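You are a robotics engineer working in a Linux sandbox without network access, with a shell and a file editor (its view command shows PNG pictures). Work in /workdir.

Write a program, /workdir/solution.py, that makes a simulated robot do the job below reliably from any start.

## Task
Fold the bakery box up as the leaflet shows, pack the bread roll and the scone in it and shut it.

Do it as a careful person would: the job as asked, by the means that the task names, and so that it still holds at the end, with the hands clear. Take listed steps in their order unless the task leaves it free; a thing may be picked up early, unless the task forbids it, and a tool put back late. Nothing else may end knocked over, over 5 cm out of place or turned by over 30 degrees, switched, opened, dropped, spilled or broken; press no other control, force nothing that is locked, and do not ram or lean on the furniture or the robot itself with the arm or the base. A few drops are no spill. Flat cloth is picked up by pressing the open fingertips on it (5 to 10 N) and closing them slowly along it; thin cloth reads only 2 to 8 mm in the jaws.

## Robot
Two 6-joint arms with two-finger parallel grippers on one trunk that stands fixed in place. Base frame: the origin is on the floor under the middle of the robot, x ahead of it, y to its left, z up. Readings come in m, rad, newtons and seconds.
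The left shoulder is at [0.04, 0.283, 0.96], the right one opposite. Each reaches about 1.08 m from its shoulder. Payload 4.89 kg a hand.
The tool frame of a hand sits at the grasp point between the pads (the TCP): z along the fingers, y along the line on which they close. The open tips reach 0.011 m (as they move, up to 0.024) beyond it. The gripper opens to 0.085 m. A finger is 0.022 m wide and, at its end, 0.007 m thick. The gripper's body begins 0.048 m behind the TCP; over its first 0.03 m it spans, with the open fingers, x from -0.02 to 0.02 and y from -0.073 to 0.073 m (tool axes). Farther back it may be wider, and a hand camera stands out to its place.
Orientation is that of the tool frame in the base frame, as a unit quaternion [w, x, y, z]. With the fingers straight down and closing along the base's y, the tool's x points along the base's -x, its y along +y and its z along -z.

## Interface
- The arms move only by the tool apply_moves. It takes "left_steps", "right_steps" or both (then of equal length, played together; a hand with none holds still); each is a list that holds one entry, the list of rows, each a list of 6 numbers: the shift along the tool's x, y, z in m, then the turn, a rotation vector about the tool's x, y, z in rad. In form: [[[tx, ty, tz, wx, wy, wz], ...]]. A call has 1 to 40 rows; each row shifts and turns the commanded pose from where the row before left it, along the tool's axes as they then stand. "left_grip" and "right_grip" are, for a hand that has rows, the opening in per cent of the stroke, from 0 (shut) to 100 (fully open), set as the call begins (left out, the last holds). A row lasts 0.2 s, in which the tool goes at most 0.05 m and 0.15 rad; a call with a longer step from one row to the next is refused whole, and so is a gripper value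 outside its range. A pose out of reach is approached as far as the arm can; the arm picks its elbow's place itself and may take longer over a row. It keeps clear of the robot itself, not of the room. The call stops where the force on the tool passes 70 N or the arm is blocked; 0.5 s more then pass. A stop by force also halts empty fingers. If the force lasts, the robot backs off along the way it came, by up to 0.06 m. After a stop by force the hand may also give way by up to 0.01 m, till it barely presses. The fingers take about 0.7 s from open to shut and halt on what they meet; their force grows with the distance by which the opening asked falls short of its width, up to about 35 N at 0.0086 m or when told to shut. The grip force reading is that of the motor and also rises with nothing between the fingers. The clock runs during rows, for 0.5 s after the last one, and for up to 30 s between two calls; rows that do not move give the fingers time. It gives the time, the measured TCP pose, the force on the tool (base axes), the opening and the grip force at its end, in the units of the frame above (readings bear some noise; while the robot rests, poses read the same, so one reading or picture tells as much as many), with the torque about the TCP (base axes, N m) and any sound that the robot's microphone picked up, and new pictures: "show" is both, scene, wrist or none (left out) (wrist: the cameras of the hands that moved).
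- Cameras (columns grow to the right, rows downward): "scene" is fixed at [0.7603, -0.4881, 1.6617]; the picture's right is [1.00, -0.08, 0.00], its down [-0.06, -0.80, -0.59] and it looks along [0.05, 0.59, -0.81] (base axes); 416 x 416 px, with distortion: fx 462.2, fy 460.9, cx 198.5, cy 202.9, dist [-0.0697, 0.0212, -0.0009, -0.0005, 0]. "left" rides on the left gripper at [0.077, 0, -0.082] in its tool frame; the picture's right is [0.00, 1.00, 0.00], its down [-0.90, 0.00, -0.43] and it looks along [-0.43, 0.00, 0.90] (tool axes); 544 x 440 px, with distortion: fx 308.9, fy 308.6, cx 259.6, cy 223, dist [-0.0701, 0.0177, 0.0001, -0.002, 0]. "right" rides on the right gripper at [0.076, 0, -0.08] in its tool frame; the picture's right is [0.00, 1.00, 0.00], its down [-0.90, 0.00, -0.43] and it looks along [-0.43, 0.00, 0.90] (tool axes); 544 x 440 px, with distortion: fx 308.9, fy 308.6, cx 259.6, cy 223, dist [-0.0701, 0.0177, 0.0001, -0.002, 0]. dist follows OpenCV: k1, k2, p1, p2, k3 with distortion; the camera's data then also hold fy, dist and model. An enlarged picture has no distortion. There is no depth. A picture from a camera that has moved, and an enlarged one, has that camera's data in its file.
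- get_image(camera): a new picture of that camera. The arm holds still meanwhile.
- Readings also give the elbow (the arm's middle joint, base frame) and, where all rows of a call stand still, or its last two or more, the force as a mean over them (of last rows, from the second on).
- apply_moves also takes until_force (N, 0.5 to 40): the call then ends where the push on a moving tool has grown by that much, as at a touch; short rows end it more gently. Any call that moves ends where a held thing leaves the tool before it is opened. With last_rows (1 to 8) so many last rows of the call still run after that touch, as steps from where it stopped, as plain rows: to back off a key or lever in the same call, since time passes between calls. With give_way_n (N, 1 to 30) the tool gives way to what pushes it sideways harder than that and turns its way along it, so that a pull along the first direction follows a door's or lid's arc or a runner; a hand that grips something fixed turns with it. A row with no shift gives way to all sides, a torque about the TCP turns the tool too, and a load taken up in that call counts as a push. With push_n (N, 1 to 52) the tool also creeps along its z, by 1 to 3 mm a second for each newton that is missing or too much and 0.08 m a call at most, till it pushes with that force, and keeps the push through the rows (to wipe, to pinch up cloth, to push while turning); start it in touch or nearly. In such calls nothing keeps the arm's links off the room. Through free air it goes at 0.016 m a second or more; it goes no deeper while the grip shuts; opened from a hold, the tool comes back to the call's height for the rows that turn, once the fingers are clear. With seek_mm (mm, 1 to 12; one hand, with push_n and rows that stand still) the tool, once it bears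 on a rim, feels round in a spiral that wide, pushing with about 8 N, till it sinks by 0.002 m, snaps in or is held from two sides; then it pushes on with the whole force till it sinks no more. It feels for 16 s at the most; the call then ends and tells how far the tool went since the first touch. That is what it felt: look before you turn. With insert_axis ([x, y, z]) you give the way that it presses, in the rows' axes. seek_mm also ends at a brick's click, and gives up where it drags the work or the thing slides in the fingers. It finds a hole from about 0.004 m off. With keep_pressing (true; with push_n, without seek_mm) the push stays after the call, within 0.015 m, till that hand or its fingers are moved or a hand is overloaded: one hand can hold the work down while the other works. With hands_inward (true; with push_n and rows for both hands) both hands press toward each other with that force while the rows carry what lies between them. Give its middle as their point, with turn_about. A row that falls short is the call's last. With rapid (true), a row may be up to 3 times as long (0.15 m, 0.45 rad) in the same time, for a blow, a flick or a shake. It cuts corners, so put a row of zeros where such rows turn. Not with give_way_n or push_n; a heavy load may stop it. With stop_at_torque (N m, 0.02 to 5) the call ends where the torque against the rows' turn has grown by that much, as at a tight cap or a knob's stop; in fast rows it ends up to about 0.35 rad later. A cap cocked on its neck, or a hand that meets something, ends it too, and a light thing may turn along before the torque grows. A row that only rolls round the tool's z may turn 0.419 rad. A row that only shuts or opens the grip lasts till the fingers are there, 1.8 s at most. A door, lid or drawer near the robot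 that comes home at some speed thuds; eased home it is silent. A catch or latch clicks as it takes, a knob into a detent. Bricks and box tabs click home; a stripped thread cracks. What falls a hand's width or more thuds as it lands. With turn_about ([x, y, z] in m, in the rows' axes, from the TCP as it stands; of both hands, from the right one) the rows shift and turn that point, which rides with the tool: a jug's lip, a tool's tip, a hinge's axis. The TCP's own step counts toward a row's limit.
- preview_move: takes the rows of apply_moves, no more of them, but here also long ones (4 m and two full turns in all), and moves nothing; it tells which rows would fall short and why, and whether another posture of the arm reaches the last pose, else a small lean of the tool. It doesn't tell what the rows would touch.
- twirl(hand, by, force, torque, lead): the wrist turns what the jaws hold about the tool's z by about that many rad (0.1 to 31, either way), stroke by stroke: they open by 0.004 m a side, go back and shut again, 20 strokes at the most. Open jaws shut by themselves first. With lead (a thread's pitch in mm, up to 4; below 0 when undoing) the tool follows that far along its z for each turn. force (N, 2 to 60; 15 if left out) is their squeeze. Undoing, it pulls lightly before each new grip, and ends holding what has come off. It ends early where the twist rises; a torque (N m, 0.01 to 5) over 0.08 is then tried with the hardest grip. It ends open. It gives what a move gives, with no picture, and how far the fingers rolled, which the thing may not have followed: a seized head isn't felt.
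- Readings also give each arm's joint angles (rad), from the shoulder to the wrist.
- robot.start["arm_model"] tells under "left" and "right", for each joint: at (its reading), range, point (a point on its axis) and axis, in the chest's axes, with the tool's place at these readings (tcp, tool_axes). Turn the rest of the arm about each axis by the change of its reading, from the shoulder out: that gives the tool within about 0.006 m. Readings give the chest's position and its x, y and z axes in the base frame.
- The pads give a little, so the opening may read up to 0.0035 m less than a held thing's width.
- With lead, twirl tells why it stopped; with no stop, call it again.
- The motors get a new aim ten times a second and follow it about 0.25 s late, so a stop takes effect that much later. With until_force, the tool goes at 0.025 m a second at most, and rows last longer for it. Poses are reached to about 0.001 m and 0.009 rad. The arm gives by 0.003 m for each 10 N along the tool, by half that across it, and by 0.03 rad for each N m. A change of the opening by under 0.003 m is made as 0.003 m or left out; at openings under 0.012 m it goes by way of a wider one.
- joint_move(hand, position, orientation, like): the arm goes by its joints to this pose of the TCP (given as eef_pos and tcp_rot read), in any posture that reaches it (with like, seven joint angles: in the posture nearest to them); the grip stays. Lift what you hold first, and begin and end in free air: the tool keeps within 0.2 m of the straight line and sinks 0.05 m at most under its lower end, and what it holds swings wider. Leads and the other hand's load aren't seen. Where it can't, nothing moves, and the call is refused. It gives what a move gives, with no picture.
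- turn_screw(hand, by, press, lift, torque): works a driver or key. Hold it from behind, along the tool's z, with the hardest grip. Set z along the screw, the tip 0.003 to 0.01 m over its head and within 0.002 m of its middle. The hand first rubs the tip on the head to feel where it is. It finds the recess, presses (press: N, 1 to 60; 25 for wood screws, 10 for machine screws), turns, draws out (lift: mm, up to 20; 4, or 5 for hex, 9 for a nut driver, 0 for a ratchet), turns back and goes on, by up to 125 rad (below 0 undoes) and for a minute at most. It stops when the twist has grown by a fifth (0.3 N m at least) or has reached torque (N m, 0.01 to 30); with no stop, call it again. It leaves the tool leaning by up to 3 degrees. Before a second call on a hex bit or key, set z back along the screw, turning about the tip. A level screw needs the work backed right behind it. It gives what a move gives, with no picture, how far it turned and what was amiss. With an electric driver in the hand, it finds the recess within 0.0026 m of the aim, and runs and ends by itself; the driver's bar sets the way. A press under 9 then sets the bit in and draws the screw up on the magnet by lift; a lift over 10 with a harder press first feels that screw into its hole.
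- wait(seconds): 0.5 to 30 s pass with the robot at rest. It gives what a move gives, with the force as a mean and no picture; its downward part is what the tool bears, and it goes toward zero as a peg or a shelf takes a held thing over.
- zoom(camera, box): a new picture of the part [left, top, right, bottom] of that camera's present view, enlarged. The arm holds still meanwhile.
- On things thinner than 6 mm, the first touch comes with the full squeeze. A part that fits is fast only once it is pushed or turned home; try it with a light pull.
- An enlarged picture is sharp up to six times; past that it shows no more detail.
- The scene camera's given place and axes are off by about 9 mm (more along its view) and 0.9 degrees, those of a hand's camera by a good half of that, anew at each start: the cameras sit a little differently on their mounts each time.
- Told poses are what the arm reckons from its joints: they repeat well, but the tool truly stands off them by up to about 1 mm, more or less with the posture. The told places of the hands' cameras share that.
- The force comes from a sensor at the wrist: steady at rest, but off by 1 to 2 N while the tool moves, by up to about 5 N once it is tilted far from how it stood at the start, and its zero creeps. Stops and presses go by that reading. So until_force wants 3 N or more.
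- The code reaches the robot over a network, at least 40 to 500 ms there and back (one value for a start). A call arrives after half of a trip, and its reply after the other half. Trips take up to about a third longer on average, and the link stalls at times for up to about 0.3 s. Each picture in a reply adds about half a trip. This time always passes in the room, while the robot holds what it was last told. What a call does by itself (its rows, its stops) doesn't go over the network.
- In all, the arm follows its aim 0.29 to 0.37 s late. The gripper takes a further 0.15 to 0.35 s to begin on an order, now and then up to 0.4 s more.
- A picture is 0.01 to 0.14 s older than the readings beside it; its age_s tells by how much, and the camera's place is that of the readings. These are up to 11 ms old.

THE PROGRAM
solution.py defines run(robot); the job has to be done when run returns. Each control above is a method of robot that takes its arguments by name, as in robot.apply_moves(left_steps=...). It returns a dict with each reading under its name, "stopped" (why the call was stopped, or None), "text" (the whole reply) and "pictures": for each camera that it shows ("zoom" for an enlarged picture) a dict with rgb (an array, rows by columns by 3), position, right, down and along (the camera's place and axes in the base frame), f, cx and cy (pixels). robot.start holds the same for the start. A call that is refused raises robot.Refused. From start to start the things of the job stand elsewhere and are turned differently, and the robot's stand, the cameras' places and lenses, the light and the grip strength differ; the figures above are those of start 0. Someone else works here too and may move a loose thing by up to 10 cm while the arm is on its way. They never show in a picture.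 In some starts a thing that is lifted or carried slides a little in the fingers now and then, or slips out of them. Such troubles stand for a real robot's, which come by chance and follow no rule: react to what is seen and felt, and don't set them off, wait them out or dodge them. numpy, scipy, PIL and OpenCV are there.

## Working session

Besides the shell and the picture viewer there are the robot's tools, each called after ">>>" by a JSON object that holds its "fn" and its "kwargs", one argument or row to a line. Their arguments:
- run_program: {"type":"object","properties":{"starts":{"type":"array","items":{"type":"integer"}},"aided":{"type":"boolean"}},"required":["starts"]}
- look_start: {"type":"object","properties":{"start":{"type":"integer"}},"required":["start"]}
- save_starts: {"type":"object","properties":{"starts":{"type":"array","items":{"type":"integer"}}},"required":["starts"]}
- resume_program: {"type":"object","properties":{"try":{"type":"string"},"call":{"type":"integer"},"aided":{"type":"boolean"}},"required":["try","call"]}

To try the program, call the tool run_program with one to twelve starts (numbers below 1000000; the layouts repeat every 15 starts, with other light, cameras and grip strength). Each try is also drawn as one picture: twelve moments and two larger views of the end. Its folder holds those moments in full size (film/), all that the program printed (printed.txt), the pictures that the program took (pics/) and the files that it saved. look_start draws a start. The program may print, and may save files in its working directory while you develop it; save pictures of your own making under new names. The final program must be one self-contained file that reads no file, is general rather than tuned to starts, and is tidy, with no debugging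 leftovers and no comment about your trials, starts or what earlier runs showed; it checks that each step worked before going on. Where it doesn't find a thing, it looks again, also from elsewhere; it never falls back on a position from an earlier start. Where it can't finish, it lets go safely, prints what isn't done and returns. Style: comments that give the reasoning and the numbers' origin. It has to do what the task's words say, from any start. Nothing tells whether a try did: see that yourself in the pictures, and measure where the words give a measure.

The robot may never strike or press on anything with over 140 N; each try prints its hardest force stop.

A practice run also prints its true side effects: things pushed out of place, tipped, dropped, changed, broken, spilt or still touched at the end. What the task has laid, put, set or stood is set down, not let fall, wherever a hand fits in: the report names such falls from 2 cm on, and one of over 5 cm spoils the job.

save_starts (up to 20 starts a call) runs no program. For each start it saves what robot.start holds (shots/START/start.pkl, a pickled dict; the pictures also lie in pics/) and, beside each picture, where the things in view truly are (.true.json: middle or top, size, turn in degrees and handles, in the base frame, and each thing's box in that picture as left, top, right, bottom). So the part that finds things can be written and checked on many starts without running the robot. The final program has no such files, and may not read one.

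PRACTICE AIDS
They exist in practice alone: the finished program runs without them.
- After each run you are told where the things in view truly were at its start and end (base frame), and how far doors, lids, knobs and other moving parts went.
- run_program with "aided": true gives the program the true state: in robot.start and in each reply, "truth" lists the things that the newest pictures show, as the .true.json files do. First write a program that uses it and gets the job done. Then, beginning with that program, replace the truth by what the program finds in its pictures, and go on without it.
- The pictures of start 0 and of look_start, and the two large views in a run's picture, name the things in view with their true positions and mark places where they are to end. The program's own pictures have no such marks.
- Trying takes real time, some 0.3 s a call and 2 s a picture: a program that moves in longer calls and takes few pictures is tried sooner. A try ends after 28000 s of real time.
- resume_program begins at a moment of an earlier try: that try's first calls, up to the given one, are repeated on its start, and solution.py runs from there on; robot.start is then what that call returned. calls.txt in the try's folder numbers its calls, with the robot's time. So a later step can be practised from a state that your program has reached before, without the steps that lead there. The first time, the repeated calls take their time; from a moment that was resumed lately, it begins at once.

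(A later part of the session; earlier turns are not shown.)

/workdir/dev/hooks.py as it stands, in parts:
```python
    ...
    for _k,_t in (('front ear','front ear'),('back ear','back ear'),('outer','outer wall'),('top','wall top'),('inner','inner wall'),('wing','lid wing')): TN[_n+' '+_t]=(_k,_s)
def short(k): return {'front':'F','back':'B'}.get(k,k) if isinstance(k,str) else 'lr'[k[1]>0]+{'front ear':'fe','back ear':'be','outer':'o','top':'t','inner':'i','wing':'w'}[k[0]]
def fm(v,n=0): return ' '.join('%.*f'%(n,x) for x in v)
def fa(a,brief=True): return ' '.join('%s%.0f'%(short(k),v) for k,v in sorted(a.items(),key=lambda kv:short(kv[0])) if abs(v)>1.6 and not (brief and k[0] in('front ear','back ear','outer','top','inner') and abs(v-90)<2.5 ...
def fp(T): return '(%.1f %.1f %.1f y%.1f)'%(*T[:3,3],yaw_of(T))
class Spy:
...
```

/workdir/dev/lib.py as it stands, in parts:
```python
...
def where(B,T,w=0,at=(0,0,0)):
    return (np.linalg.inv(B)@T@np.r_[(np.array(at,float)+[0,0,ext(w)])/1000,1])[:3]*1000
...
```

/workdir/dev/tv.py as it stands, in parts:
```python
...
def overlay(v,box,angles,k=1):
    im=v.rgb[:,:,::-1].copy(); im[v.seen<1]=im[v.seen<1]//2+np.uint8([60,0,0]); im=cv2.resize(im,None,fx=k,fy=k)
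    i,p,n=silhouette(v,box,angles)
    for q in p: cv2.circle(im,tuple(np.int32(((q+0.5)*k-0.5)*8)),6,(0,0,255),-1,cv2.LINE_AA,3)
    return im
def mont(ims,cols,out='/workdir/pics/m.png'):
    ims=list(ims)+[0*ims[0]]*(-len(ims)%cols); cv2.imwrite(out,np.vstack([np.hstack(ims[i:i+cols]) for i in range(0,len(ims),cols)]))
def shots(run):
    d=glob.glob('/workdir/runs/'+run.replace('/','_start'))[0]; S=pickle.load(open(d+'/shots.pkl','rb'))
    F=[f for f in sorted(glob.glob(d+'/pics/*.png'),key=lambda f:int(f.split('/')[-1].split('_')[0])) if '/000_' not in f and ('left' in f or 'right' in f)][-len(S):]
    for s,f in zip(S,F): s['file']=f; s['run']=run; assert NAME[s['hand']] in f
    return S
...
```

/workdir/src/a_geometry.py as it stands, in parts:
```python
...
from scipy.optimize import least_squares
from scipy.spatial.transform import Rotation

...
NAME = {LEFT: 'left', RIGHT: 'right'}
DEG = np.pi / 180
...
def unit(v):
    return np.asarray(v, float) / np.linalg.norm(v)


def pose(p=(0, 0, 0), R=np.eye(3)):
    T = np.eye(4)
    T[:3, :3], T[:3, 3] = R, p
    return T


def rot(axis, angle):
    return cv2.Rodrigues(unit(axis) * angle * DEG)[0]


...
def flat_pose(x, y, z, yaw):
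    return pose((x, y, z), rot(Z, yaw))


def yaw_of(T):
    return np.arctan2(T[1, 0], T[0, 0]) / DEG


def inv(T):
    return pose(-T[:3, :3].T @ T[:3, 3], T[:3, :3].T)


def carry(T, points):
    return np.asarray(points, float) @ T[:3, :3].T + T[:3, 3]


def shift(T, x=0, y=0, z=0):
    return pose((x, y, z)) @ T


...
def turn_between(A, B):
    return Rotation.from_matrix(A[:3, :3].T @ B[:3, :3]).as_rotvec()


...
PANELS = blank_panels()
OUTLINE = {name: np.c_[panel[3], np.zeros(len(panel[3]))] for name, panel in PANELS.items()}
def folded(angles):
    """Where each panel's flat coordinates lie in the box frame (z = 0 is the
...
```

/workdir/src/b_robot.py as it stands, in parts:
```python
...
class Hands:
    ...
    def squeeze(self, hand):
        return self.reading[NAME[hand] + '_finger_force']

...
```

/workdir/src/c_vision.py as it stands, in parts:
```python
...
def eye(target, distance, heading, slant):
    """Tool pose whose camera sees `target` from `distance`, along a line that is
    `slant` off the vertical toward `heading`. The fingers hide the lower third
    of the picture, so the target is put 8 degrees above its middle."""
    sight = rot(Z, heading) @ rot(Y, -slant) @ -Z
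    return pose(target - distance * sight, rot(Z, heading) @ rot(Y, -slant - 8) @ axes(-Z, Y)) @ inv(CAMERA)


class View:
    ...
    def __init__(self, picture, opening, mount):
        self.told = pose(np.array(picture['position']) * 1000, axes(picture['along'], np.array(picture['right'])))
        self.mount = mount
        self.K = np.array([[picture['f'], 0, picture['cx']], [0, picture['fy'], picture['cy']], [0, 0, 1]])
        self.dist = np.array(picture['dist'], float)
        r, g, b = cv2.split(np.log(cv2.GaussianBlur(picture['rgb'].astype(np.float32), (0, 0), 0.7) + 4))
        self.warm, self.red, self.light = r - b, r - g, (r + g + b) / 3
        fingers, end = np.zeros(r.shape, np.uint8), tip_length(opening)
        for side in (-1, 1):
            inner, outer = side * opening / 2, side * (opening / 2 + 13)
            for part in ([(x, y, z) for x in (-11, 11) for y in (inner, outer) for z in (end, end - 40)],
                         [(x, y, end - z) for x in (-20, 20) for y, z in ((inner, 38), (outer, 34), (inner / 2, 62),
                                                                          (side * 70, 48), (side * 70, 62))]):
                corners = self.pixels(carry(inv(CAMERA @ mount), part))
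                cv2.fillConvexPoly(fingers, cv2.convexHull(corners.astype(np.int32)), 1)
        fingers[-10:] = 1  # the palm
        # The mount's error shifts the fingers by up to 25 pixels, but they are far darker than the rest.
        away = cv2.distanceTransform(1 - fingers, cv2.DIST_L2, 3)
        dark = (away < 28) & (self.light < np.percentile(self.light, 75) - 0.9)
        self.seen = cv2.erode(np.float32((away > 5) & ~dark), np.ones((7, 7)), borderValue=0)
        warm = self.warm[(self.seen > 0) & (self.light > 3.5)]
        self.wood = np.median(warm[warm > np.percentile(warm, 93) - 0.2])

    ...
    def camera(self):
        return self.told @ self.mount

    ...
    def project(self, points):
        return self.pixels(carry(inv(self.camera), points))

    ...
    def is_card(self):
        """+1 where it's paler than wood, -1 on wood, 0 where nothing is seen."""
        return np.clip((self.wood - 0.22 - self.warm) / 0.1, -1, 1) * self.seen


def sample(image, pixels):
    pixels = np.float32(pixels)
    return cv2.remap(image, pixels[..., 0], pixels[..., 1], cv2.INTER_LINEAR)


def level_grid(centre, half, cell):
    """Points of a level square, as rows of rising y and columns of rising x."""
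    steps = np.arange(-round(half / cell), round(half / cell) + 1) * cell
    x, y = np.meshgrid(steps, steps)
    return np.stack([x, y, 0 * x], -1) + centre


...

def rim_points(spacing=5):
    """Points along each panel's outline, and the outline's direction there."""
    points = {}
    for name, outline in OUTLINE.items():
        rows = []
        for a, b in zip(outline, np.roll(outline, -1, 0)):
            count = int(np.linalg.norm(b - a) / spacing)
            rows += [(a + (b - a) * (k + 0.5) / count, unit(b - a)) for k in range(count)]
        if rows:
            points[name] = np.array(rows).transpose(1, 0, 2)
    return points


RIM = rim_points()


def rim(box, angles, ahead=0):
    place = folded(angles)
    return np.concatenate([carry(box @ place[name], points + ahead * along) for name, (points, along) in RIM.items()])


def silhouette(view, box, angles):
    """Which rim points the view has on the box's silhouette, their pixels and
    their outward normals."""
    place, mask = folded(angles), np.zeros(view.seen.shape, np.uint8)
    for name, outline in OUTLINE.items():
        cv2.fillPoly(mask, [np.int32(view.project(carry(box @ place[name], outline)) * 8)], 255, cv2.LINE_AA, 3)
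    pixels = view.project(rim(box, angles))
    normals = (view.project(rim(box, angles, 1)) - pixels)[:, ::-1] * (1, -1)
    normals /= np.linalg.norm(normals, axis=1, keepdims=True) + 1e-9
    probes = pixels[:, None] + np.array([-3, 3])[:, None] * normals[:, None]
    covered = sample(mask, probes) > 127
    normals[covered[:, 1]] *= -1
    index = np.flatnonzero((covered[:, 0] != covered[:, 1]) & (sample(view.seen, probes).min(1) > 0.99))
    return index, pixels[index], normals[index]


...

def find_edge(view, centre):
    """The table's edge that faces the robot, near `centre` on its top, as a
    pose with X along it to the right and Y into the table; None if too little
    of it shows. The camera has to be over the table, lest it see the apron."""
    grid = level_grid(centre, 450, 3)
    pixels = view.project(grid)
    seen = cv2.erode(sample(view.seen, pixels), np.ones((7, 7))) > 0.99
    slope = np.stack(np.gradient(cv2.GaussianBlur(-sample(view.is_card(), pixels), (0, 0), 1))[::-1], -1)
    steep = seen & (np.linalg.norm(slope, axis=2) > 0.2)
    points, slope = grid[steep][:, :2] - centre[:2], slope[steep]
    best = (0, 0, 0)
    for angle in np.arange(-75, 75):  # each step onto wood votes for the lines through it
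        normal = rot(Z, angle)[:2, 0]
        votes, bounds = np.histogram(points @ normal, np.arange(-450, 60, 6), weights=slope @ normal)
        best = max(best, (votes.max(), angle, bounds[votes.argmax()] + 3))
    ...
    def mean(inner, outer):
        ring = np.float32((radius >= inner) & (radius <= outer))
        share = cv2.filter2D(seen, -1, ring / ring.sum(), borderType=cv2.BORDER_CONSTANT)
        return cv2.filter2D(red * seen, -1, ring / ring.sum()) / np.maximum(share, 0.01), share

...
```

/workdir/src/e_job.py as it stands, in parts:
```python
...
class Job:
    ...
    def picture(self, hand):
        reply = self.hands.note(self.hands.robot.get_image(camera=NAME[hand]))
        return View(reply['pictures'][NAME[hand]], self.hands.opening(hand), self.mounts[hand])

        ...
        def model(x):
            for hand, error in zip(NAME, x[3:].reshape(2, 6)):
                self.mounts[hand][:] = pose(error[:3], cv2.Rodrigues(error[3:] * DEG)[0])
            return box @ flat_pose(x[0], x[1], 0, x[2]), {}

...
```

View /workdir/pics/m.png

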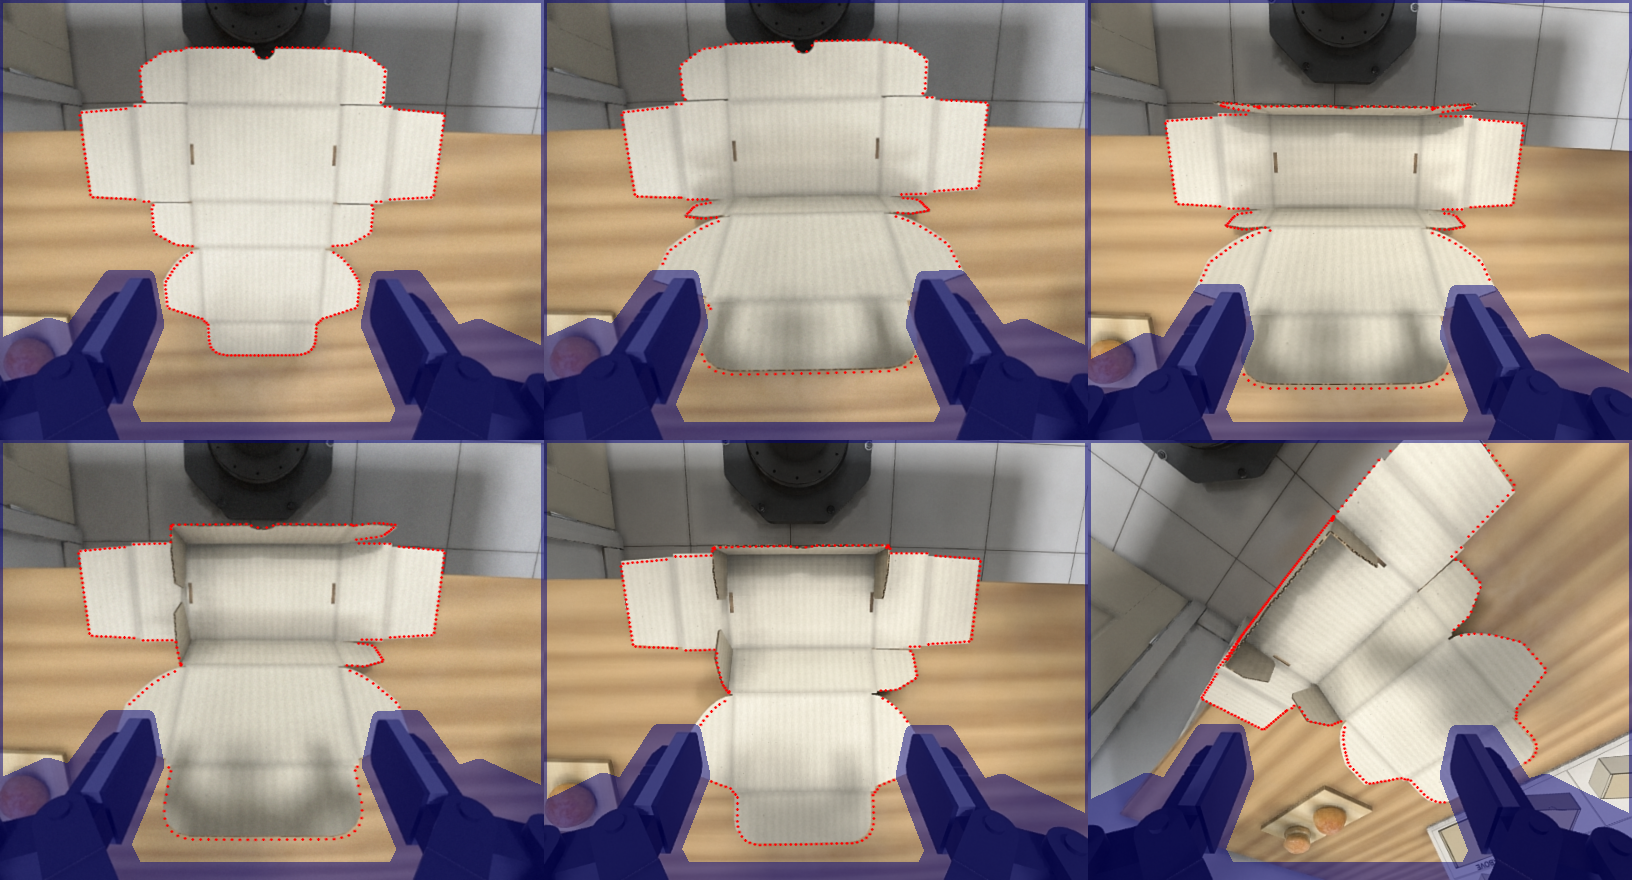

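```bash
cd /workdir; python3 - <<'E'
p='src/c_vision.py'; s=open(p).read()
a=s.index("def silhouette(view"); b=s.index("def find_edge(view")
new='''def panel_map():
    """The flat blank as a picture of panel numbers, a pixel to the mm, with its origin at (260, 260)."""
    numbers = np.zeros((520, 520), np.uint8)
    for number, outline in enumerate(OUTLINE.values(), 1):
        cv2.fillPoly(numbers, [np.int32((outline[:, :2] + 260) * 8)], number, shift=3)
    return numbers


PANEL_MAP = panel_map()


def contour(view, box, angles):
    """The rim points at which the view has card in front of something farther
    off: their numbers, their pixels and the edge's normals in the picture."""
    points, ahead, origin = rim(box, angles), rim(box, angles, 1), view.camera[:3, 3]
    across = np.cross(points - origin, ahead - points)
    across *= 2.5 / np.linalg.norm(across, axis=1, keepdims=True)
    rays = np.stack([points, points - across, points + across]) - origin
    first = np.full(rays.shape[:2], np.inf)
    for number, place in enumerate(folded(angles).values(), 1):
        flat = inv(box @ place)
        start, ways = carry(flat, origin), rays @ flat[:3, :3].T
        shares = np.clip(-start[2] / (ways[..., 2] + 1e-9), 0, 9)
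        x, y = np.moveaxis(np.int32(np.clip(start[:2] + shares[..., None] * ways[..., :2] + 260.5, 0, 519)), -1, 0)
        first = np.where((PANEL_MAP[y, x] == number) & (shares > 0), np.minimum(first, shares), first)
    beyond = (first - 1) * np.linalg.norm(rays[0], axis=1)
    pixels = view.project(points)
    normals = (view.project(ahead) - pixels)[:, ::-1] * (1, -1)
    length = np.linalg.norm(normals, axis=1)
    # An edge that points at the camera says nothing.
    index = np.flatnonzero((beyond[0] > -3) & (beyond[1:].max(0) > 10) & (length > 0.25 * length.mean())
                           & (sample(view.seen, pixels[None])[0] > 0.99))
    return index, pixels[index], normals[index] / length[index, None]


def contrast(view, pixels, normals, offsets):
    """The change of lightness and warmth between successive offsets along the normals."""
    probes = pixels[..., None, :] + np.asarray(offsets)[:, None] * normals[:, None]
    change = np.diff(sample(view.tone, probes.reshape(-1, len(offsets), 2)), axis=1)
    return np.linalg.norm(change, axis=2).reshape(*pixels.shape[:-1], -1)


def evidence(view, pixels, normals):
    """Points for the contour where the picture has an edge (0.1 is grain, 0.25 a
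    clear edge), less points where it has none."""
    strength = np.clip((contrast(view, pixels, normals, (-2, 0, 2)).sum(-1) - 0.1) / 0.15, 0, 1)
    return ((strength - 0.4) * sample(view.seen, np.atleast_3d(pixels.T).T)).sum(-1).squeeze()


def find_steps(view, pixels, normals, span):
    """Along each normal, how far off the edge lies, and whether there is one."""
    offsets = np.arange(-span - 2, span + 2.1, 0.5)
    change = contrast(view, pixels, normals, offsets)
    offsets = offsets[1:] - 0.25
    change *= sample(view.seen, pixels[:, None] + offsets[:, None] * normals[:, None]) > 0.99
    step = cv2.blur(change, (5, 1)) * 5
    best = (np.sqrt(step) * (1 - 0.3 * (offsets / span) ** 2) * (np.abs(offsets) < span)).argmax(1)
    weight = change ** 2 * (np.abs(offsets - offsets[best, None]) < 2.1) + 1e-12
    return weight @ offsets / weight.sum(1), step[np.arange(len(best)), best] > 0.13


def fit(views, model, scales, spans=(5, 3, 2)):
    """Adjust the parameters of `model`, which gives (box pose, crease angles)
    and may set the cameras' mounts, till the contour lies on the pictures'
    edges. The parameters start at 0 and are expected within about `scales`."""
    x = np.zeros(len(scales))
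    for span in spans:
        matches = []
        for view in views:
            index, pixels, normals = contour(view, *model(x))
            if len(index):
                offsets, found = find_steps(view, pixels, normals, span)
                matches.append((view, index[found], normals[found], (pixels + offsets[:, None] * normals)[found]))

        def misses(x):
            points = rim(*model(x))
            off = [((view.project(points[index]) - edge) * normals).sum(1) for view, index, normals, edge in matches]
            # Points that were matched with some other edge are to count little.
            return np.concatenate([x / scales] + [miss / (1 + (4 * miss / span) ** 2) ** 0.4 for miss in off])

        x = least_squares(misses, x, x_scale=scales, max_nfev=10).x
    return model(x)


def support(view, box, angles):
    _, pixels, normals = contour(view, box, angles)
    return evidence(view, pixels, normals) if len(pixels) else 0


def read_box(view, box, angles):
    """The box's pose and crease angles, from a view and what they are expected to
    be, and the share of the contour that the picture then bears out."""
    index, _, normals = contour(view, box, angles)
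    if len(index) < 20:
        return box, angles, 0
    points, moves = rim(np.eye(4), angles)[index], level_grid(0, 30, 3).reshape(-1, 1, 3)
    turned = [box @ pose(R=rot(Z, turn)) for turn in np.arange(-9, 9.1, 1.5)]
    scores = np.array([evidence(view, view.project(carry(T, points) + moves), normals) for T in turned])
    turn, move = np.unravel_index(scores.argmax(), scores.shape)
    box, expected, angles = shift(turned[turn], *moves[move, 0]), angles, dict(angles)
    free = [name for name in PANELS if name in angles]
    for trials in (np.arange(-60, 61, 3), np.arange(-12, 13, 2)):
        for name in free:
            angles[name] = max(angles[name] + trials, key=lambda angle: support(view, box, {**angles, name: angle})
                               - abs(angle - expected[name]) / 20)
        box, angles = fit([view], lambda x, box=box, angles=angles: (
            box @ flat_pose(x[0], x[1], 0, x[2]), {name: angles[name] + turn for name, turn in zip(free, x[3:])}),
            np.array([5, 5, 2] + [3] * len(free)))
    count = max(len(contour(view, box, angles)[0]), 100)
    return box, angles, support(view, box, angles) / count + 0.4


'''
s=s[:a]+new+s[b:]
s=s.replace("""(r + g + b) / 3
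""","""(r + g + b) / 3
        self.tone = cv2.merge([self.light, self.warm])
""")
open(p,'w').write(s)
p='dev/tv.py'; s=open(p).read(); s=s.replace('silhouette(','contour(')
s+='''
def short(k): return {'front':'F','back':'B'}.get(k,k) if isinstance(k,str) else 'lr'[k[1]>0]+{'front ear':'fe','back ear':'be','outer':'o','top':'t','inner':'i','wing':'w'}[k[0]]
def fp(T): return '(%.1f %.1f y%.1f)'%(*T[:2,3],yaw_of(T))
'''
open(p,'w').write(s)
E
cat > /tmp/t2.py <<'E'
exec(open('/workdir/dev/tv.py').read())
rng=np.random.default_rng(0); ims=[]
for run in sys.argv[1:]:
  for s in shots(run):
    if s['step']<2: continue
    v=view(s); TA=s['true_angles']; exp=dict(s['angles'])
    for k,w in (('front ear','front'),('back ear','back')):
        for h in NAME:
            if w in exp: exp.setdefault((k,h),-5)
    t=time.time(); B,A,q=read_box(v,s['true_box']@flat_pose(*rng.uniform(-15,15,2),0,rng.uniform(-4,4)),exp)
    print(run,s['n'],fp(inv(s['true_box'])@B),'q%.2f'%q,' '.join('%s%.0f/%.0f'%(short(k),A[k],TA.get(k,999)) for k in A if abs(A[k]-TA.get(k,999))>3),'%.1fs'%(time.time()-t))
    ims.append(overlay(v,B,A))
mont(ims[:12],4)
E
python3 /tmp/t2.py 037/14 037/0 037/9
```

```text
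Traceback (most recent call last):
  File "/tmp/t2.py", line 10, in <module>
    t=time.time(); B,A,q=read_box(v,s['true_box']@flat_pose(*rng.uniform(-15,15,2),0,rng.uniform(-4,4)),exp)
                         ~~~~~~~~^^^^^^^^^^^^^^^^^^^^^^^^^^^^^^^^^^^^^^^^^^^^^^^^^^^^^^^^^^^^^^^^^^^^^^^^^^^
  File "<string>", line 582, in read_box
  File "<string>", line 530, in evidence
  File "<string>", line 523, in contrast
  File "<string>", line 431, in sample
cv2.error: OpenCV(4.12.0) /io/opencv/modules/imgproc/src/imgwarp.cpp:1713: error: (-215:Assertion failed) dst.cols < SHRT_MAX && dst.rows < SHRT_MAX && src.cols < SHRT_MAX && src.rows < SHRT_MAX in function 'remap'
```

```bash
cd /workdir; python3 - <<'E'
p='src/c_vision.py'; s=open(p).read()
s=s.replace("""    pixels = np.float32(pixels)
    return cv2.remap(image, pixels[..., 0], pixels[..., 1], cv2.INTER_LINEAR)
""","""    values = cv2.remap(image, np.float32(pixels).reshape(len(pixels), -1, 2), None, cv2.INTER_LINEAR)
    return values.reshape(pixels.shape[:-1] + image.shape[2:])
""")
s=s.replace("""    change = np.diff(sample(view.tone, probes.reshape(-1, len(offsets), 2)), axis=1)
    return np.linalg.norm(change, axis=2).reshape(*pixels.shape[:-1], -1)
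""","""    return np.linalg.norm(np.diff(sample(view.tone, probes), axis=-2), axis=-1)
""")
s=s.replace("sample(view.seen, np.atleast_3d(pixels.T).T)).sum(-1).squeeze()","sample(view.seen, pixels)).sum(-1)")
s=s.replace("sample(view.seen, pixels[None])[0]","sample(view.seen, pixels)")
open(p,'w').write(s)
E
python3 /tmp/t2.py 037/14 037/0 037/9
```

```text
037/14 89 (-0.5 -0.3 y-0.2) q0.95 B86/83 lid-20/-16 1.2s
037/14 106 (0.0 0.4 y-0.0) q0.91 F92/87 B87/83 lid-21/-16 rfe-13/-8 1.8s
037/14 132 (0.1 0.9 y-0.1) q0.84 F96/80 B78/74 lid-20/-16 lfe-1/-8 2.0s
037/14 158 (-0.5 0.5 y0.1) q0.77 F94/79 lfe98/90 lbe19/-4 rfe92/87 rbe105/86 2.0s
037/14 189 (0.2 -1.1 y-0.6) q0.90 lbe15/-4 rbe105/86 2.0s
037/14 193 (0.8 1.1 y-0.5) q0.86 B48/42 lid-25/-17 lbe62/-4 2.2s
037/0 111 (-1.1 -1.7 y-1.1) q0.79  1.4s
037/0 128 (2.6 0.9 y-1.3) q0.61 F94/87 lid20/-16 lfe-14/-7 lbe-5/-10 rfe-18/-7 rbe-6/-10 2.1s
037/0 154 (-1.2 -3.2 y-0.8) q0.84 lid-20/-16 lfe-4/-7 rbe16/-4 2.1s
037/0 179 (1.1 1.1 y-0.6) q0.67 F94/80 B38/42 lfe94/91 lbe34/-4 rfe105/54 rbe43/-4 2.2s
037/0 210 (2.4 1.1 y-1.3) q0.67 F95/87 B37/42 lfe97/91 lbe19/-4 rbe96/-4 2.1s
037/0 214 (2.7 3.3 y-0.1) q0.56 lid-12/-16 lfe86/91 lbe71/-4 rfe70/54 rbe84/-4 2.3s
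037/9 96 (-1.7 -0.8 y-0.2) q0.86 lid-18/-13 1.3s
037/9 113 (0.0 1.0 y0.2) q0.73 lbe5/-1 2.1s
037/9 139 (-0.4 1.3 y0.2) q0.76 B76/71 lid-20/-13 lbe3/-1 2.2s
037/9 164 (0.2 -1.9 y-0.1) q0.75 lfe83/87 lbe31/-2 2.0s
037/9 193 (-0.0 0.4 y0.3) q0.76 F96/85 B47/43 lid-17/-13 lfe81/87 lbe19/-1 rfe44/54 2.2s
037/9 197 (-1.7 -1.8 y0.2) q0.77 B46/43 lfe90/87 lbe64/-1 rfe49/54 2.1s
037/9 224 (-0.8 -3.3 y-0.4) q0.81 F69/66 B48/43 lbe36/-1 ro50/81 rt85/6 ri106/2 3.0s
037/9 228 (0.3 -24.2 y-0.2) q0.54 F91/66 B86/43 lid-48/-13 lfe63/87 lbe90/-1 rfe99/90 rbe67/91 ro89/81 rt90/6 ri77/2 2.7s
```

View /workdir/pics/m.png

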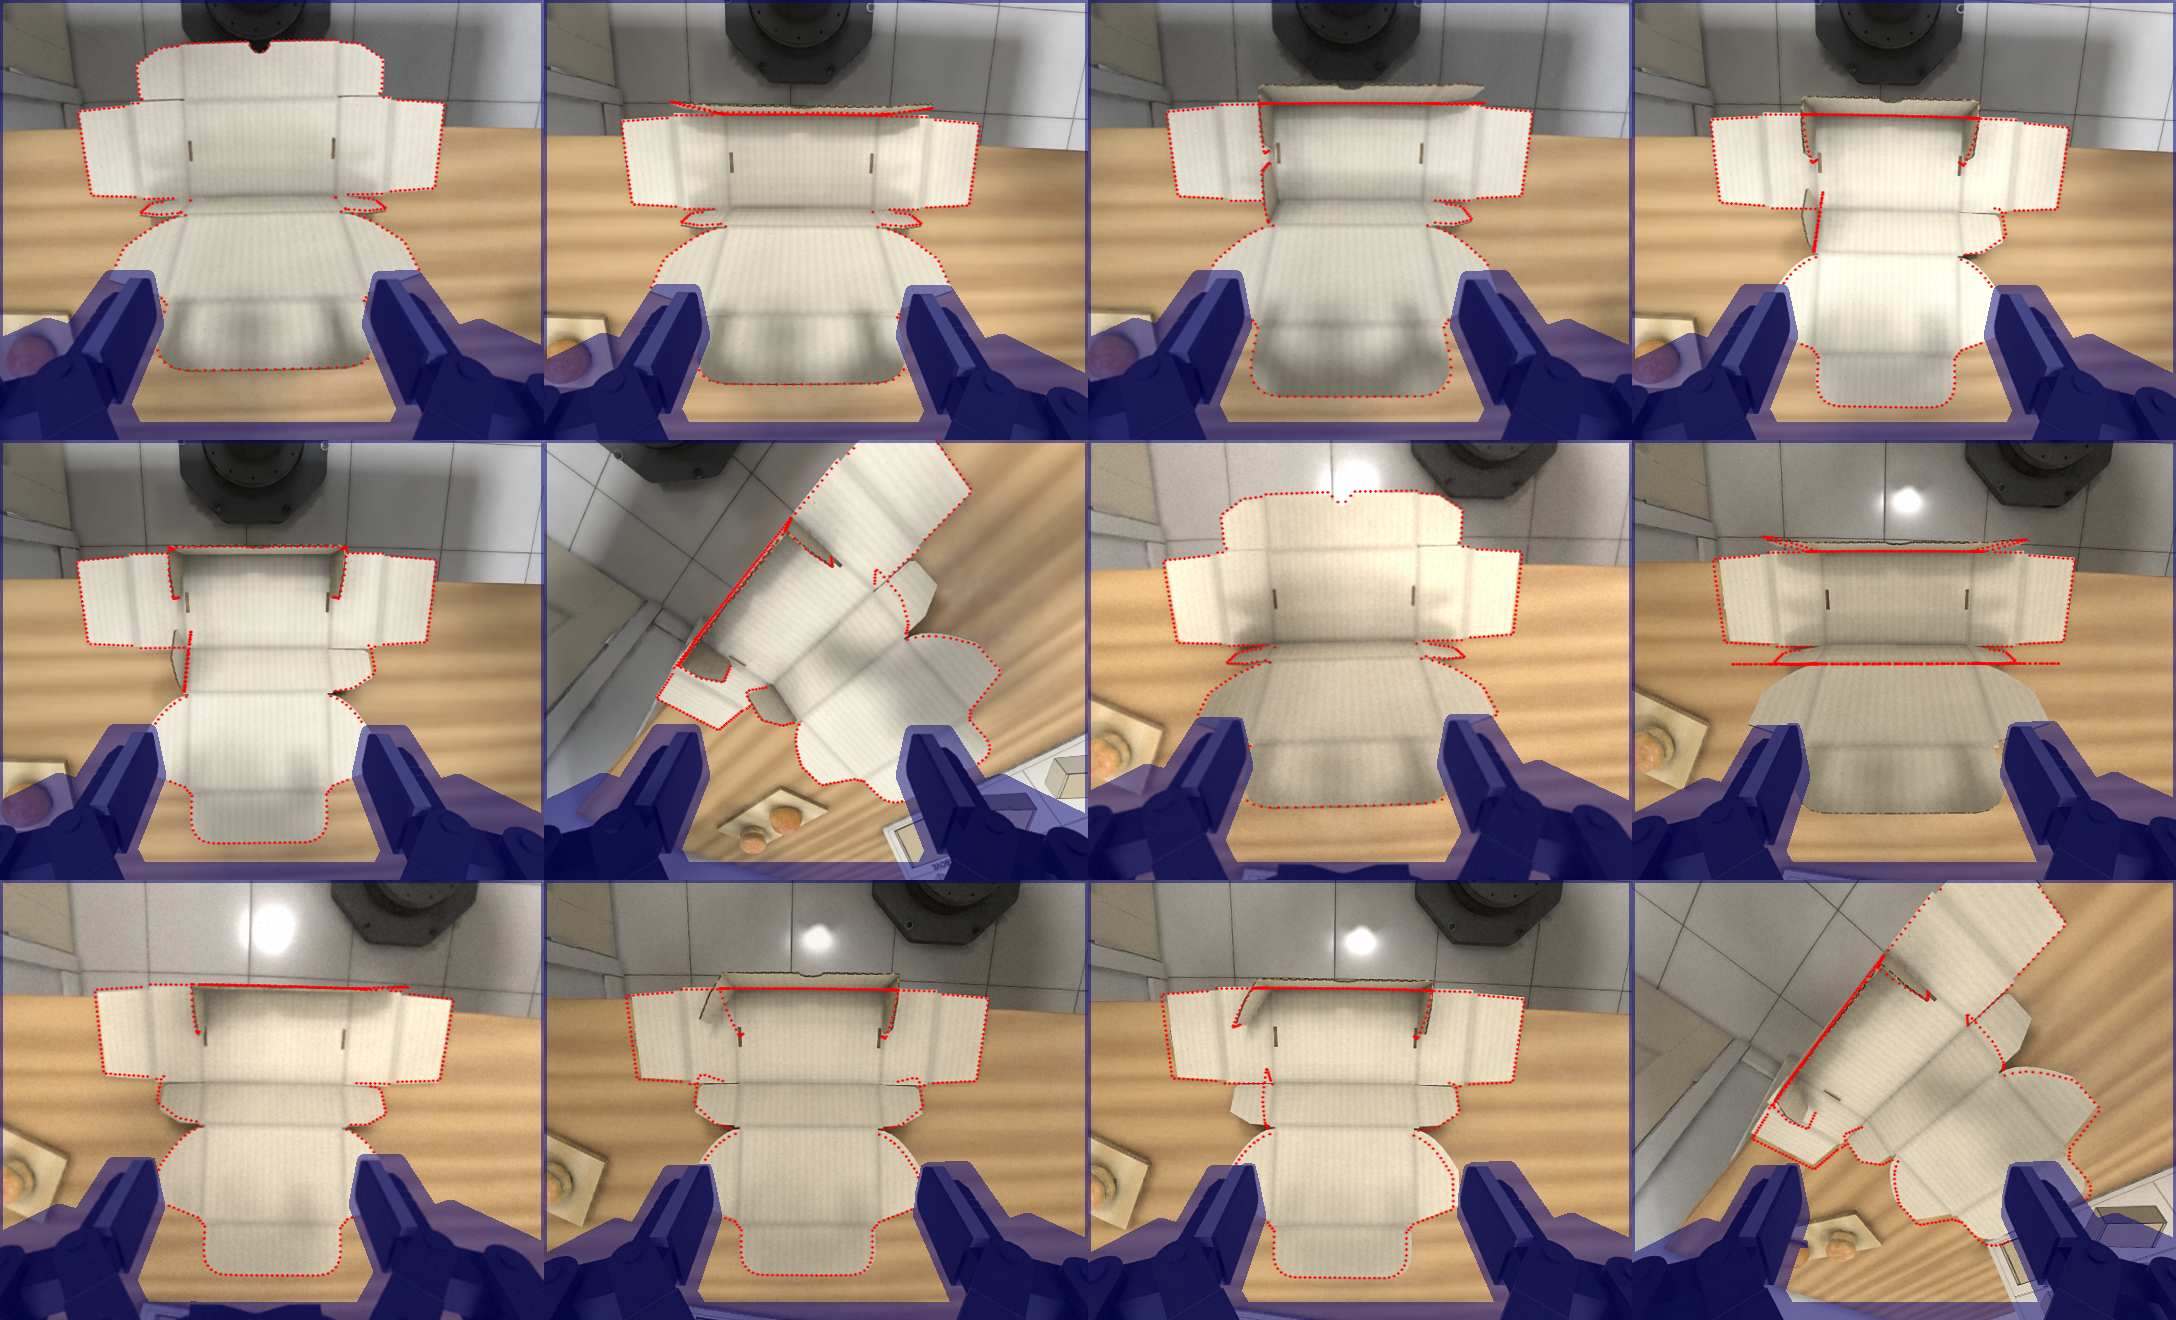

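```bash
cd /workdir; cat > /tmp/t3.py <<'E'
exec(open('/workdir/dev/tv.py').read())
TN={'front wall':'front','back wall':'back','lid':'lid','tuck flap':'flap'}
for _s,_n in NAME.items():
    for _k,_t in (('front ear','front ear'),('back ear','back ear'),('outer','outer wall'),('top','wall top'),('inner','inner wall'),('wing','lid wing')): TN[_n+' '+_t]=(_k,_s)
for s in shots('037/14')[11:15]:
    F=folded(s['true_angles']); o=[]
    for n,t in s['truth'].items():
        if n[11:] in TN and n in s['fresh']:
            k=TN[n[11:]]
            if k in('front','back','lid','flap') or k[0] in('wing',): o.append('%s %.1f %s'%(short(k),t['now'],carry(inv(s['true_box']@F[k]),np.array(t['centre'])*1000).round(0)))
    print(s['n'],' | '.join(o))
E
python3 /tmp/t3.py
```

```text
61 B -0.0 [ 0. 78.  0.] | lw 0.0 [-92. 157.   0.] | F 0.2 [ -1. -78.   0.] | lid -0.0 [  1. 155.   0.] | rw 0.0 [ 93. 156.   0.]
89 B 82.9 [-0. 78.  0.] | lw 1.4 [-93. 157.   0.] | F 0.2 [ -0. -78.   0.] | lid -16.3 [  0. 155.   0.] | flap 0.0 [ -0. 229.  -0.] | rw 0.0 [ 92. 157.   1.]
106 B 82.6 [-0. 78.  1.] | lw 1.4 [-93. 157.   1.] | F 87.1 [  0. -78.  -1.] | lid -16.3 [  0. 155.  -0.] | flap 0.0 [ -0. 229.   1.] | rw 0.0 [ 92. 156.   0.]
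132 B 73.8 [ 1. 78. -0.] | lw 1.4 [-91. 156.  -0.] | F 80.3 [  0. -78.   0.] | lid -16.2 [  1. 155.  -0.] | flap 0.0 [  0. 228.   0.] | rw -0.5 [ 93. 156.   0.]
```

```bash
cd /workdir; python3 - <<'E'
p='src/c_vision.py'; s=open(p).read()
a=s.index("def rim_points("); b=s.index("def panel_map(")
s=s[:a]+'''def rim_points(spacing=5):
    """Per panel: points along its outline, the outline's direction there, and
    whether they lie on the crease that it hangs by."""
    points = {}
    for name, outline in OUTLINE.items():
        rows = []
        for a, b in zip(outline, np.roll(outline, -1, 0)):
            count = int(np.linalg.norm(b - a) / spacing)
            rows += [(a + (b - a) * (k + 0.5) / count, unit(b - a)) for k in range(count)]
        spots, along = np.array(rows).transpose(1, 0, 2)
        parent, point, axis, _ = PANELS[name]
        on_crease = np.linalg.norm(np.cross(spots - point, axis), axis=1) < 0.1 if parent else np.zeros(len(spots), bool)
        points[name] = spots, along, on_crease
    return points


RIM = rim_points()


def rim(box, angles, ahead=0):
    place = folded(angles)
    return np.concatenate([carry(box @ place[name], spots + ahead * along) for name, (spots, along, _) in RIM.items()])


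'''+s[b:]
s=s.replace('''    off: their numbers, their pixels and the edge's normals in the picture."""''','''    off, or a sharp crease: their numbers, their pixels, the edge's normals in
    the picture, and their weights, which add up to the length drawn."""''')
a=s.index("    length = np.linalg.norm(normals, axis=1)"); b=s.index("def contrast(")
s=s[:a]+'''    length = np.linalg.norm(normals, axis=1)
    crease = np.concatenate([on_crease & (angles.get(name, 0) > 35) for name, (_, _, on_crease) in RIM.items()])
    # An edge that points at the camera says nothing.
    index = np.flatnonzero((beyond[0] > -3) & (crease | (beyond[1:].max(0) > 10)) & (length > 0.25 * length.mean())
                           & (sample(view.seen, pixels) > 0.99))
    pixels = pixels[index]
    weights = 1 / np.exp(-cdist(pixels, pixels, 'sqeuclidean') / 24).sum(1)
    return index, pixels, normals[index] / length[index, None], weights


'''+s[b:]
s=s.replace("def evidence(view, pixels, normals):","def evidence(view, pixels, normals, weights):").replace("* sample(view.seen, pixels)).sum(-1)","* sample(view.seen, pixels)) @ weights")
s=s.replace("index, pixels, normals = contour(view, *model(x))","index, pixels, normals, _ = contour(view, *model(x))")
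a=s.index("def support("); b=s.index("def find_edge(")
s=s[:a]+'''def support(view, box, angles):
    index, *edges = contour(view, box, angles)
    return evidence(view, *edges) if len(index) else 0


def read_box(view, box, angles):
    """The box's pose and crease angles, from a view and what they are expected to
    be, and the share of the contour that the picture then bears out."""
    index, _, normals, weights = contour(view, box, angles)
    if len(index) < 20:
        return box, angles, 0
    points, moves = rim(np.eye(4), angles)[index], level_grid(0, 30, 3).reshape(-1, 1, 3)
    turned = [box @ pose(R=rot(Z, turn)) for turn in np.arange(-9, 9.1, 1.5)]
    scores = np.array([evidence(view, view.project(carry(T, points) + moves), normals, weights) for T in turned])
    turn, move = np.unravel_index(scores.argmax(), scores.shape)
    box, expected, angles = shift(turned[turn], *moves[move, 0]), angles, dict(angles)
    free = [name for name in PANELS if name in angles]
    for _ in range(2):
        for name in free:
            angles[name] = max(np.r_[angles[name], -30:120:2.5], key=lambda angle: support(
                view, box, {**angles, name: angle}) - min(abs(angle - expected[name]), 30) / 15)
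        box, angles = fit([view], lambda x, box=box, angles=angles: (
            box @ flat_pose(x[0], x[1], 0, x[2]), {name: angles[name] + turn for name, turn in zip(free, x[3:])}),
            np.array([5, 5, 2] + [3] * len(free)))
    return box, angles, support(view, box, angles) / max(contour(view, box, angles)[3].sum(), 50) + 0.4


'''+s[b:]
open(p,'w').write(s)
p='src/a_geometry.py'; s=open(p).read()
s=s.replace("from scipy.spatial.transform","from scipy.spatial.distance import cdist\nfrom scipy.spatial.transform"); open(p,'w').write(s)
p='dev/tv.py'; s=open(p).read(); s=s.replace('i,p,n=contour','i,p,n,_=contour'); open(p,'w').write(s)
E
python3 /tmp/t2.py 037/14 037/0 037/9
```

```text
037/14 89 (-0.5 -0.3 y-0.2) q0.88 B86/83 lid-20/-16 3.2s
037/14 106 (-0.0 0.4 y-0.1) q0.88 B87/83 lid-21/-16 5.1s
037/14 132 (-0.3 0.9 y-0.1) q0.85 B78/74 lid-20/-16 5.2s
037/14 158 (0.0 0.5 y0.1) q0.90 B49/44 lid-24/-16 4.9s
037/14 189 (0.5 0.5 y-0.6) q0.90 B47/42 lid-24/-17 4.4s
037/14 193 (0.7 -0.3 y-0.7) q0.86 lbe-7/-4 4.8s
037/0 111 (-1.1 -1.9 y-1.1) q0.74  2.5s
037/0 128 (2.5 -0.4 y-1.2) q0.76 rfe-11/-7 5.0s
037/0 154 (-0.9 -3.2 y-0.8) q0.80 lfe-4/-7 5.6s
037/0 179 (0.3 -0.5 y-0.6) q0.85 B47/42 lid-26/-16 rfe58/54 rbe-8/-4 5.6s
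037/0 210 (0.6 -0.4 y-1.2) q0.86 B46/42 lid-23/-16 rfe58/54 rbe-7/-4 5.7s
037/0 214 (-1.0 3.4 y-0.0) q0.47 F83/87 B36/42 lbe18/-4 rfe-3/54 rbe77/-4 5.4s
037/9 96 (-0.0 -0.7 y0.2) q0.80 lid-17/-13 lbe-6/-1 2.9s
037/9 113 (0.0 -0.1 y0.1) q0.71 lbe4/-1 4.9s
037/9 139 (0.3 0.1 y0.4) q0.75 B75/71 lid-19/-13 4.7s
037/9 164 (-0.5 -0.4 y-0.2) q0.84 B47/43 5.2s
037/9 193 (-0.2 0.5 y0.3) q0.81 B47/43 lid-17/-13 lfe84/87 5.0s
037/9 197 (-1.8 -1.7 y0.2) q0.75 B46/43 lfe90/87 lbe-9/-1 4.7s
037/9 224 (-2.0 -1.5 y0.1) q0.78 B47/43 ro51/81 rt94/6 ri90/2 7.0s
037/9 228 (0.2 -1.4 y-0.4) q0.78 B50/43 lid-19/-13 lfe83/87 lbe3/-1 rfe93/90 ro89/81 rt90/6 ri90/2 8.7s
```

```bash
cd /workdir; python3 - <<'E'
exec(open('/workdir/dev/tv.py').read())
S=shots('037/14'); S9=shots('037/9'); ims=[]
for s in (S[11],S[12],S[15],[s for s in S9 if s['n']==164][0]):
    v=view(s); im=overlay(v,s['true_box'],s['true_angles'],3); ims.append(im[540:1140,330:1260])
mont(ims,2)
E
```

```text
(no output)
```

View /workdir/pics/m.png

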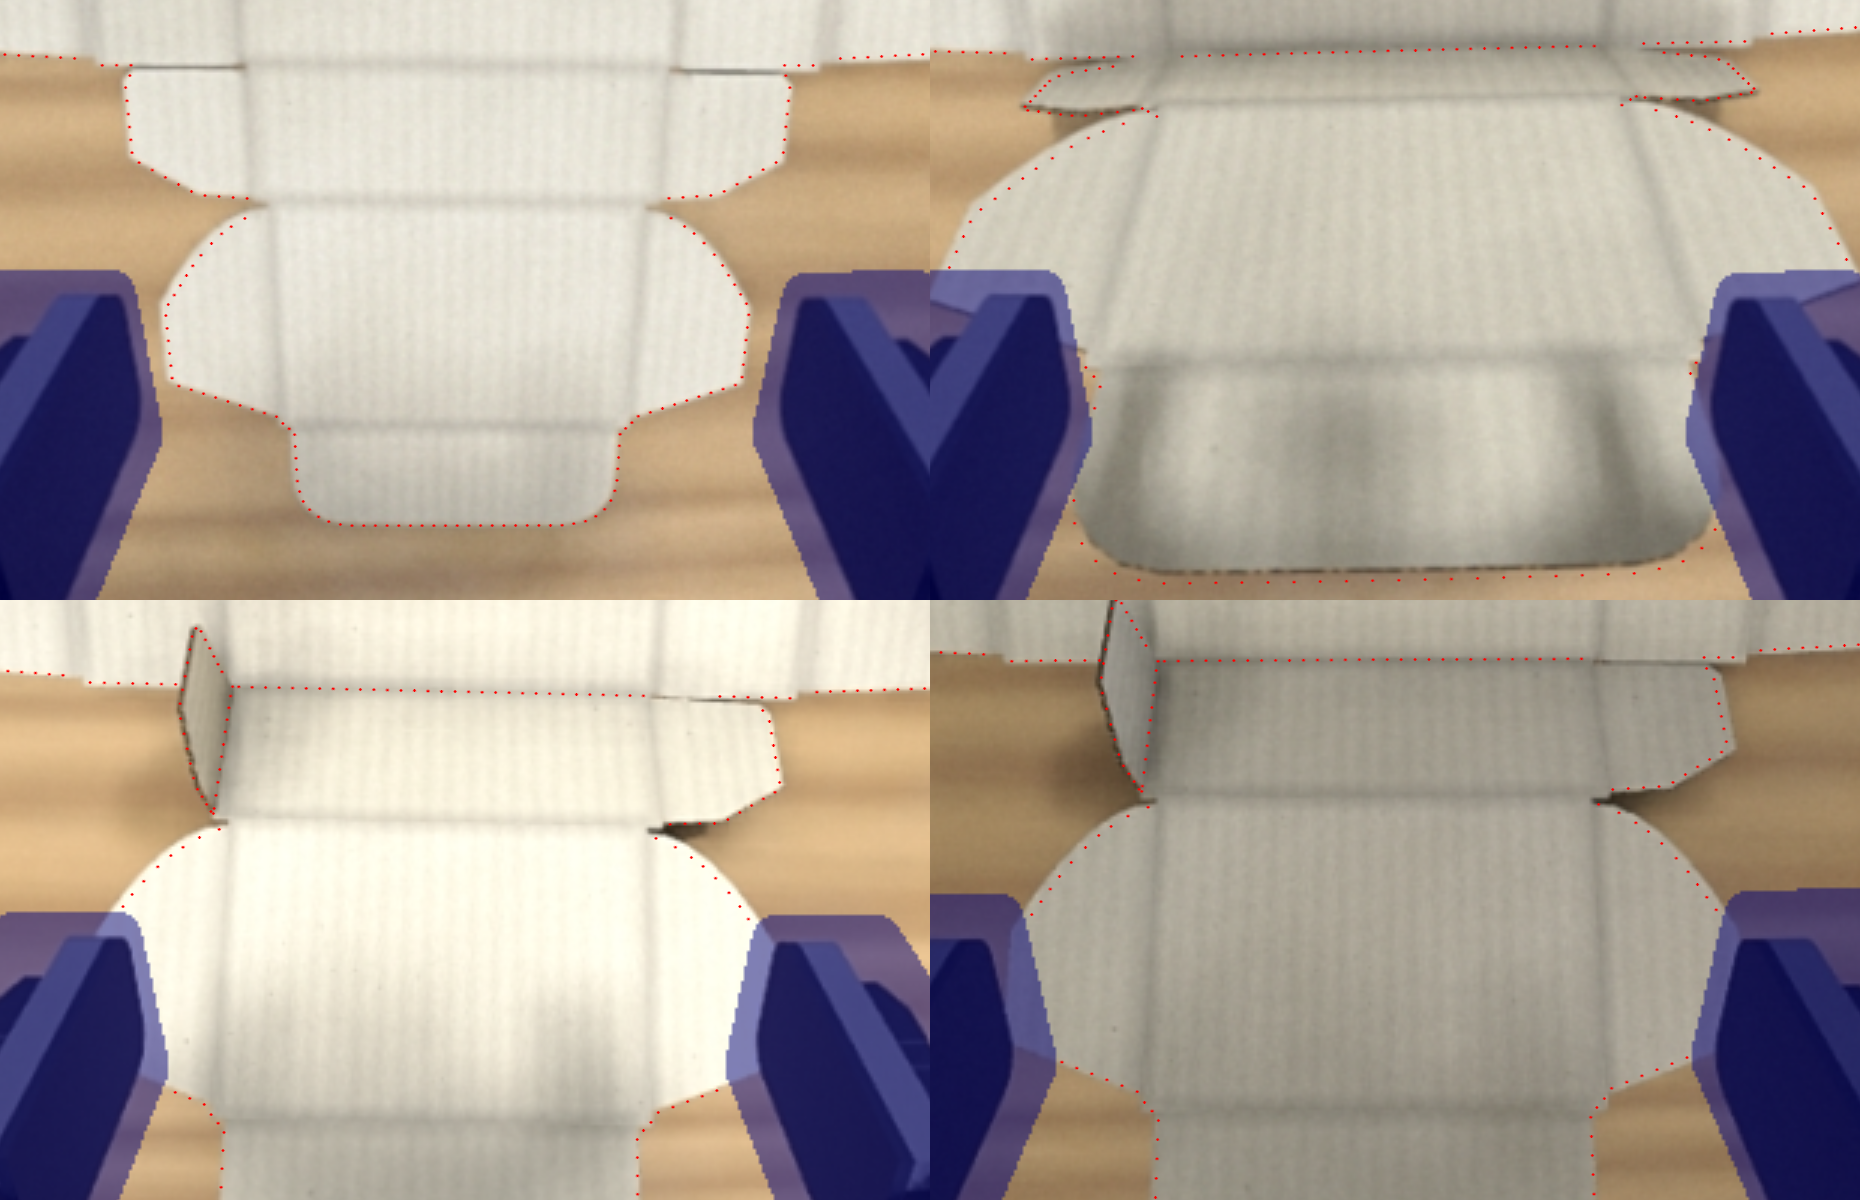

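```bash
cd /workdir; cat > /tmp/t4.py <<'E'
exec(open('/workdir/dev/tv.py').read())
def calib(run):
    S=[s for s in shots(run) if 'calibrate' in s['stack']]; M={h:np.eye(4) for h in NAME}
    for s in S: s['mount']=M[s['hand']]
    V=[view(s) for s in S]; box=S[-1]['box']
    def model(x):
        for hand,error in zip(NAME,x[3:].reshape(2,6)): M[hand][:]=pose(error[:3],cv2.Rodrigues(error[3:]*DEG)[0])
        return box@flat_pose(x[0],x[1],0,x[2]),{}
    t=time.time(); B,_=fit(V,model,np.array([15,15,2]+[5,5,5,.6,.6,.6]*2),(16,9,5,3,2))
    print(run,fp(inv(S[-1]['true_box'])@B),'z%.1f'%B[2,3],[(m[:3,3].round(1),(turn_between(np.eye(4),m)/DEG).round(2)) for m in M.values()],'%.0fs'%(time.time()-t))
    return V,B
if __name__=='__main__':
  acc=[]
  for run in ('037/14','037/0','037/9'):
    V,B=calib(run)
    for v in V:
        g=level_grid(0,270,0.25); acc.append((sample(v.light+0*v.warm,v.project(carry(B,g+1.5*Z)))-np.median(v.light[v.is_card()>0.9]),sample(v.warm-v.wood,v.project(carry(B,g+1.5*Z))),sample(v.seen,v.project(carry(B,g+1.5*Z)))*(carry(B,g)[...,2]>0)))
  L,W,Sn=map(np.array,zip(*acc)); W=(W*Sn).sum(0)/np.maximum(Sn.sum(0),1); L=(L*Sn).sum(0)/np.maximum(Sn.sum(0),1); W=(W+W[:,::-1])/2; L=(L+L[:,::-1])/2
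  im=cv2.merge([np.clip(-W/0.5*255,0,255),np.clip(L*200+220,0,255),np.clip(L*200+220,0,255)]).astype(np.uint8)
  for o in OUTLINE.values():
    for p in o: cv2.circle(im,tuple(np.int32((p[:2]+270)*4*8)),16,(0,0,255),-1,cv2.LINE_AA,3)
  for x in range(0,260,10): cv2.line(im,(1080+4*x,0),(1080+4*x,2160),(0,0,0),1) if x%50==0 else None; cv2.line(im,(0,1080+4*x),(2160,1080+4*x),(0,0,0),1) if x%50==0 else None
  cv2.imwrite('/workdir/pics/m.png',im[1080+80:2150,1080+160:1080+820][::-1])
  c=max(cv2.findContours(np.uint8(W[1080:]<-0.22),cv2.RETR_EXTERNAL,cv2.CHAIN_APPROX_NONE)[0],key=len); c=cv2.approxPolyDP(c,1.6,True)[:,0]/4-[270,0]; print(c[c[:,0]>0].tolist())
E
python3 /tmp/t4.py
```

```text
037/14 (-0.2 -0.0 y-0.2) z739.4 [(array([-0.6, -7.7, -5.7]), array([ 0.37,  0.26, -0.19])), (array([-2.2, -0.6,  2.2]), array([ 0.12, -0.06,  0.13]))] 1s
037/0 (-0.6 -0.1 y-0.5) z736.0 [(array([-3.7, -4.2, -2.4]), array([ 0.19, -0.29,  0.23])), (array([ 0.5, -2.6, -5.7]), array([-0.16,  0.22,  0.19]))] 1s
037/9 (-0.4 -0.4 y0.2) z743.2 [(array([-0.5, -2.9,  9.3]), array([-0.4 ,  0.36,  0.33])), (array([-2.5,  0.6, -0.1]), array([-0.35, -0.5 , -0.35]))] 1s
[[44.5, 252.25], [54.25, 250.5], [60.0, 247.0], [65.0, 241.0], [67.25, 235.0], [68.0, 230.25], [68.0, 206.5], [68.5, 205.25], [71.75, 202.75], [73.0, 200.0], [75.5, 198.0], [115.75, 183.75], [117.25, 182.0], [117.75, 179.0], [117.5, 149.75], [115.25, 144.75], [105.5, 129.75], [95.25, 118.0], [87.5, 112.0], [82.0, 109.25], [76.5, 107.5], [75.0, 106.25], [80.0, 103.0], [96.0, 102.0], [100.75, 101.0], [120.0, 90.0], [123.75, 87.25], [124.5, 84.75], [124.5, 59.25], [124.0, 57.25], [121.75, 54.0], [121.75, 53.0], [122.75, 52.25], [132.0, 51.75], [137.0, 48.5], [186.25, 46.0], [189.5, 45.25], [190.5, 43.75], [190.75, 11.25], [192.0, 7.75],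 [192.25, 0.0], [77.5, 0.0], [77.5, 7.5], [76.25, 10.25], [75.25, 10.25], [74.25, 8.75], [74.0, 0.0]]
```

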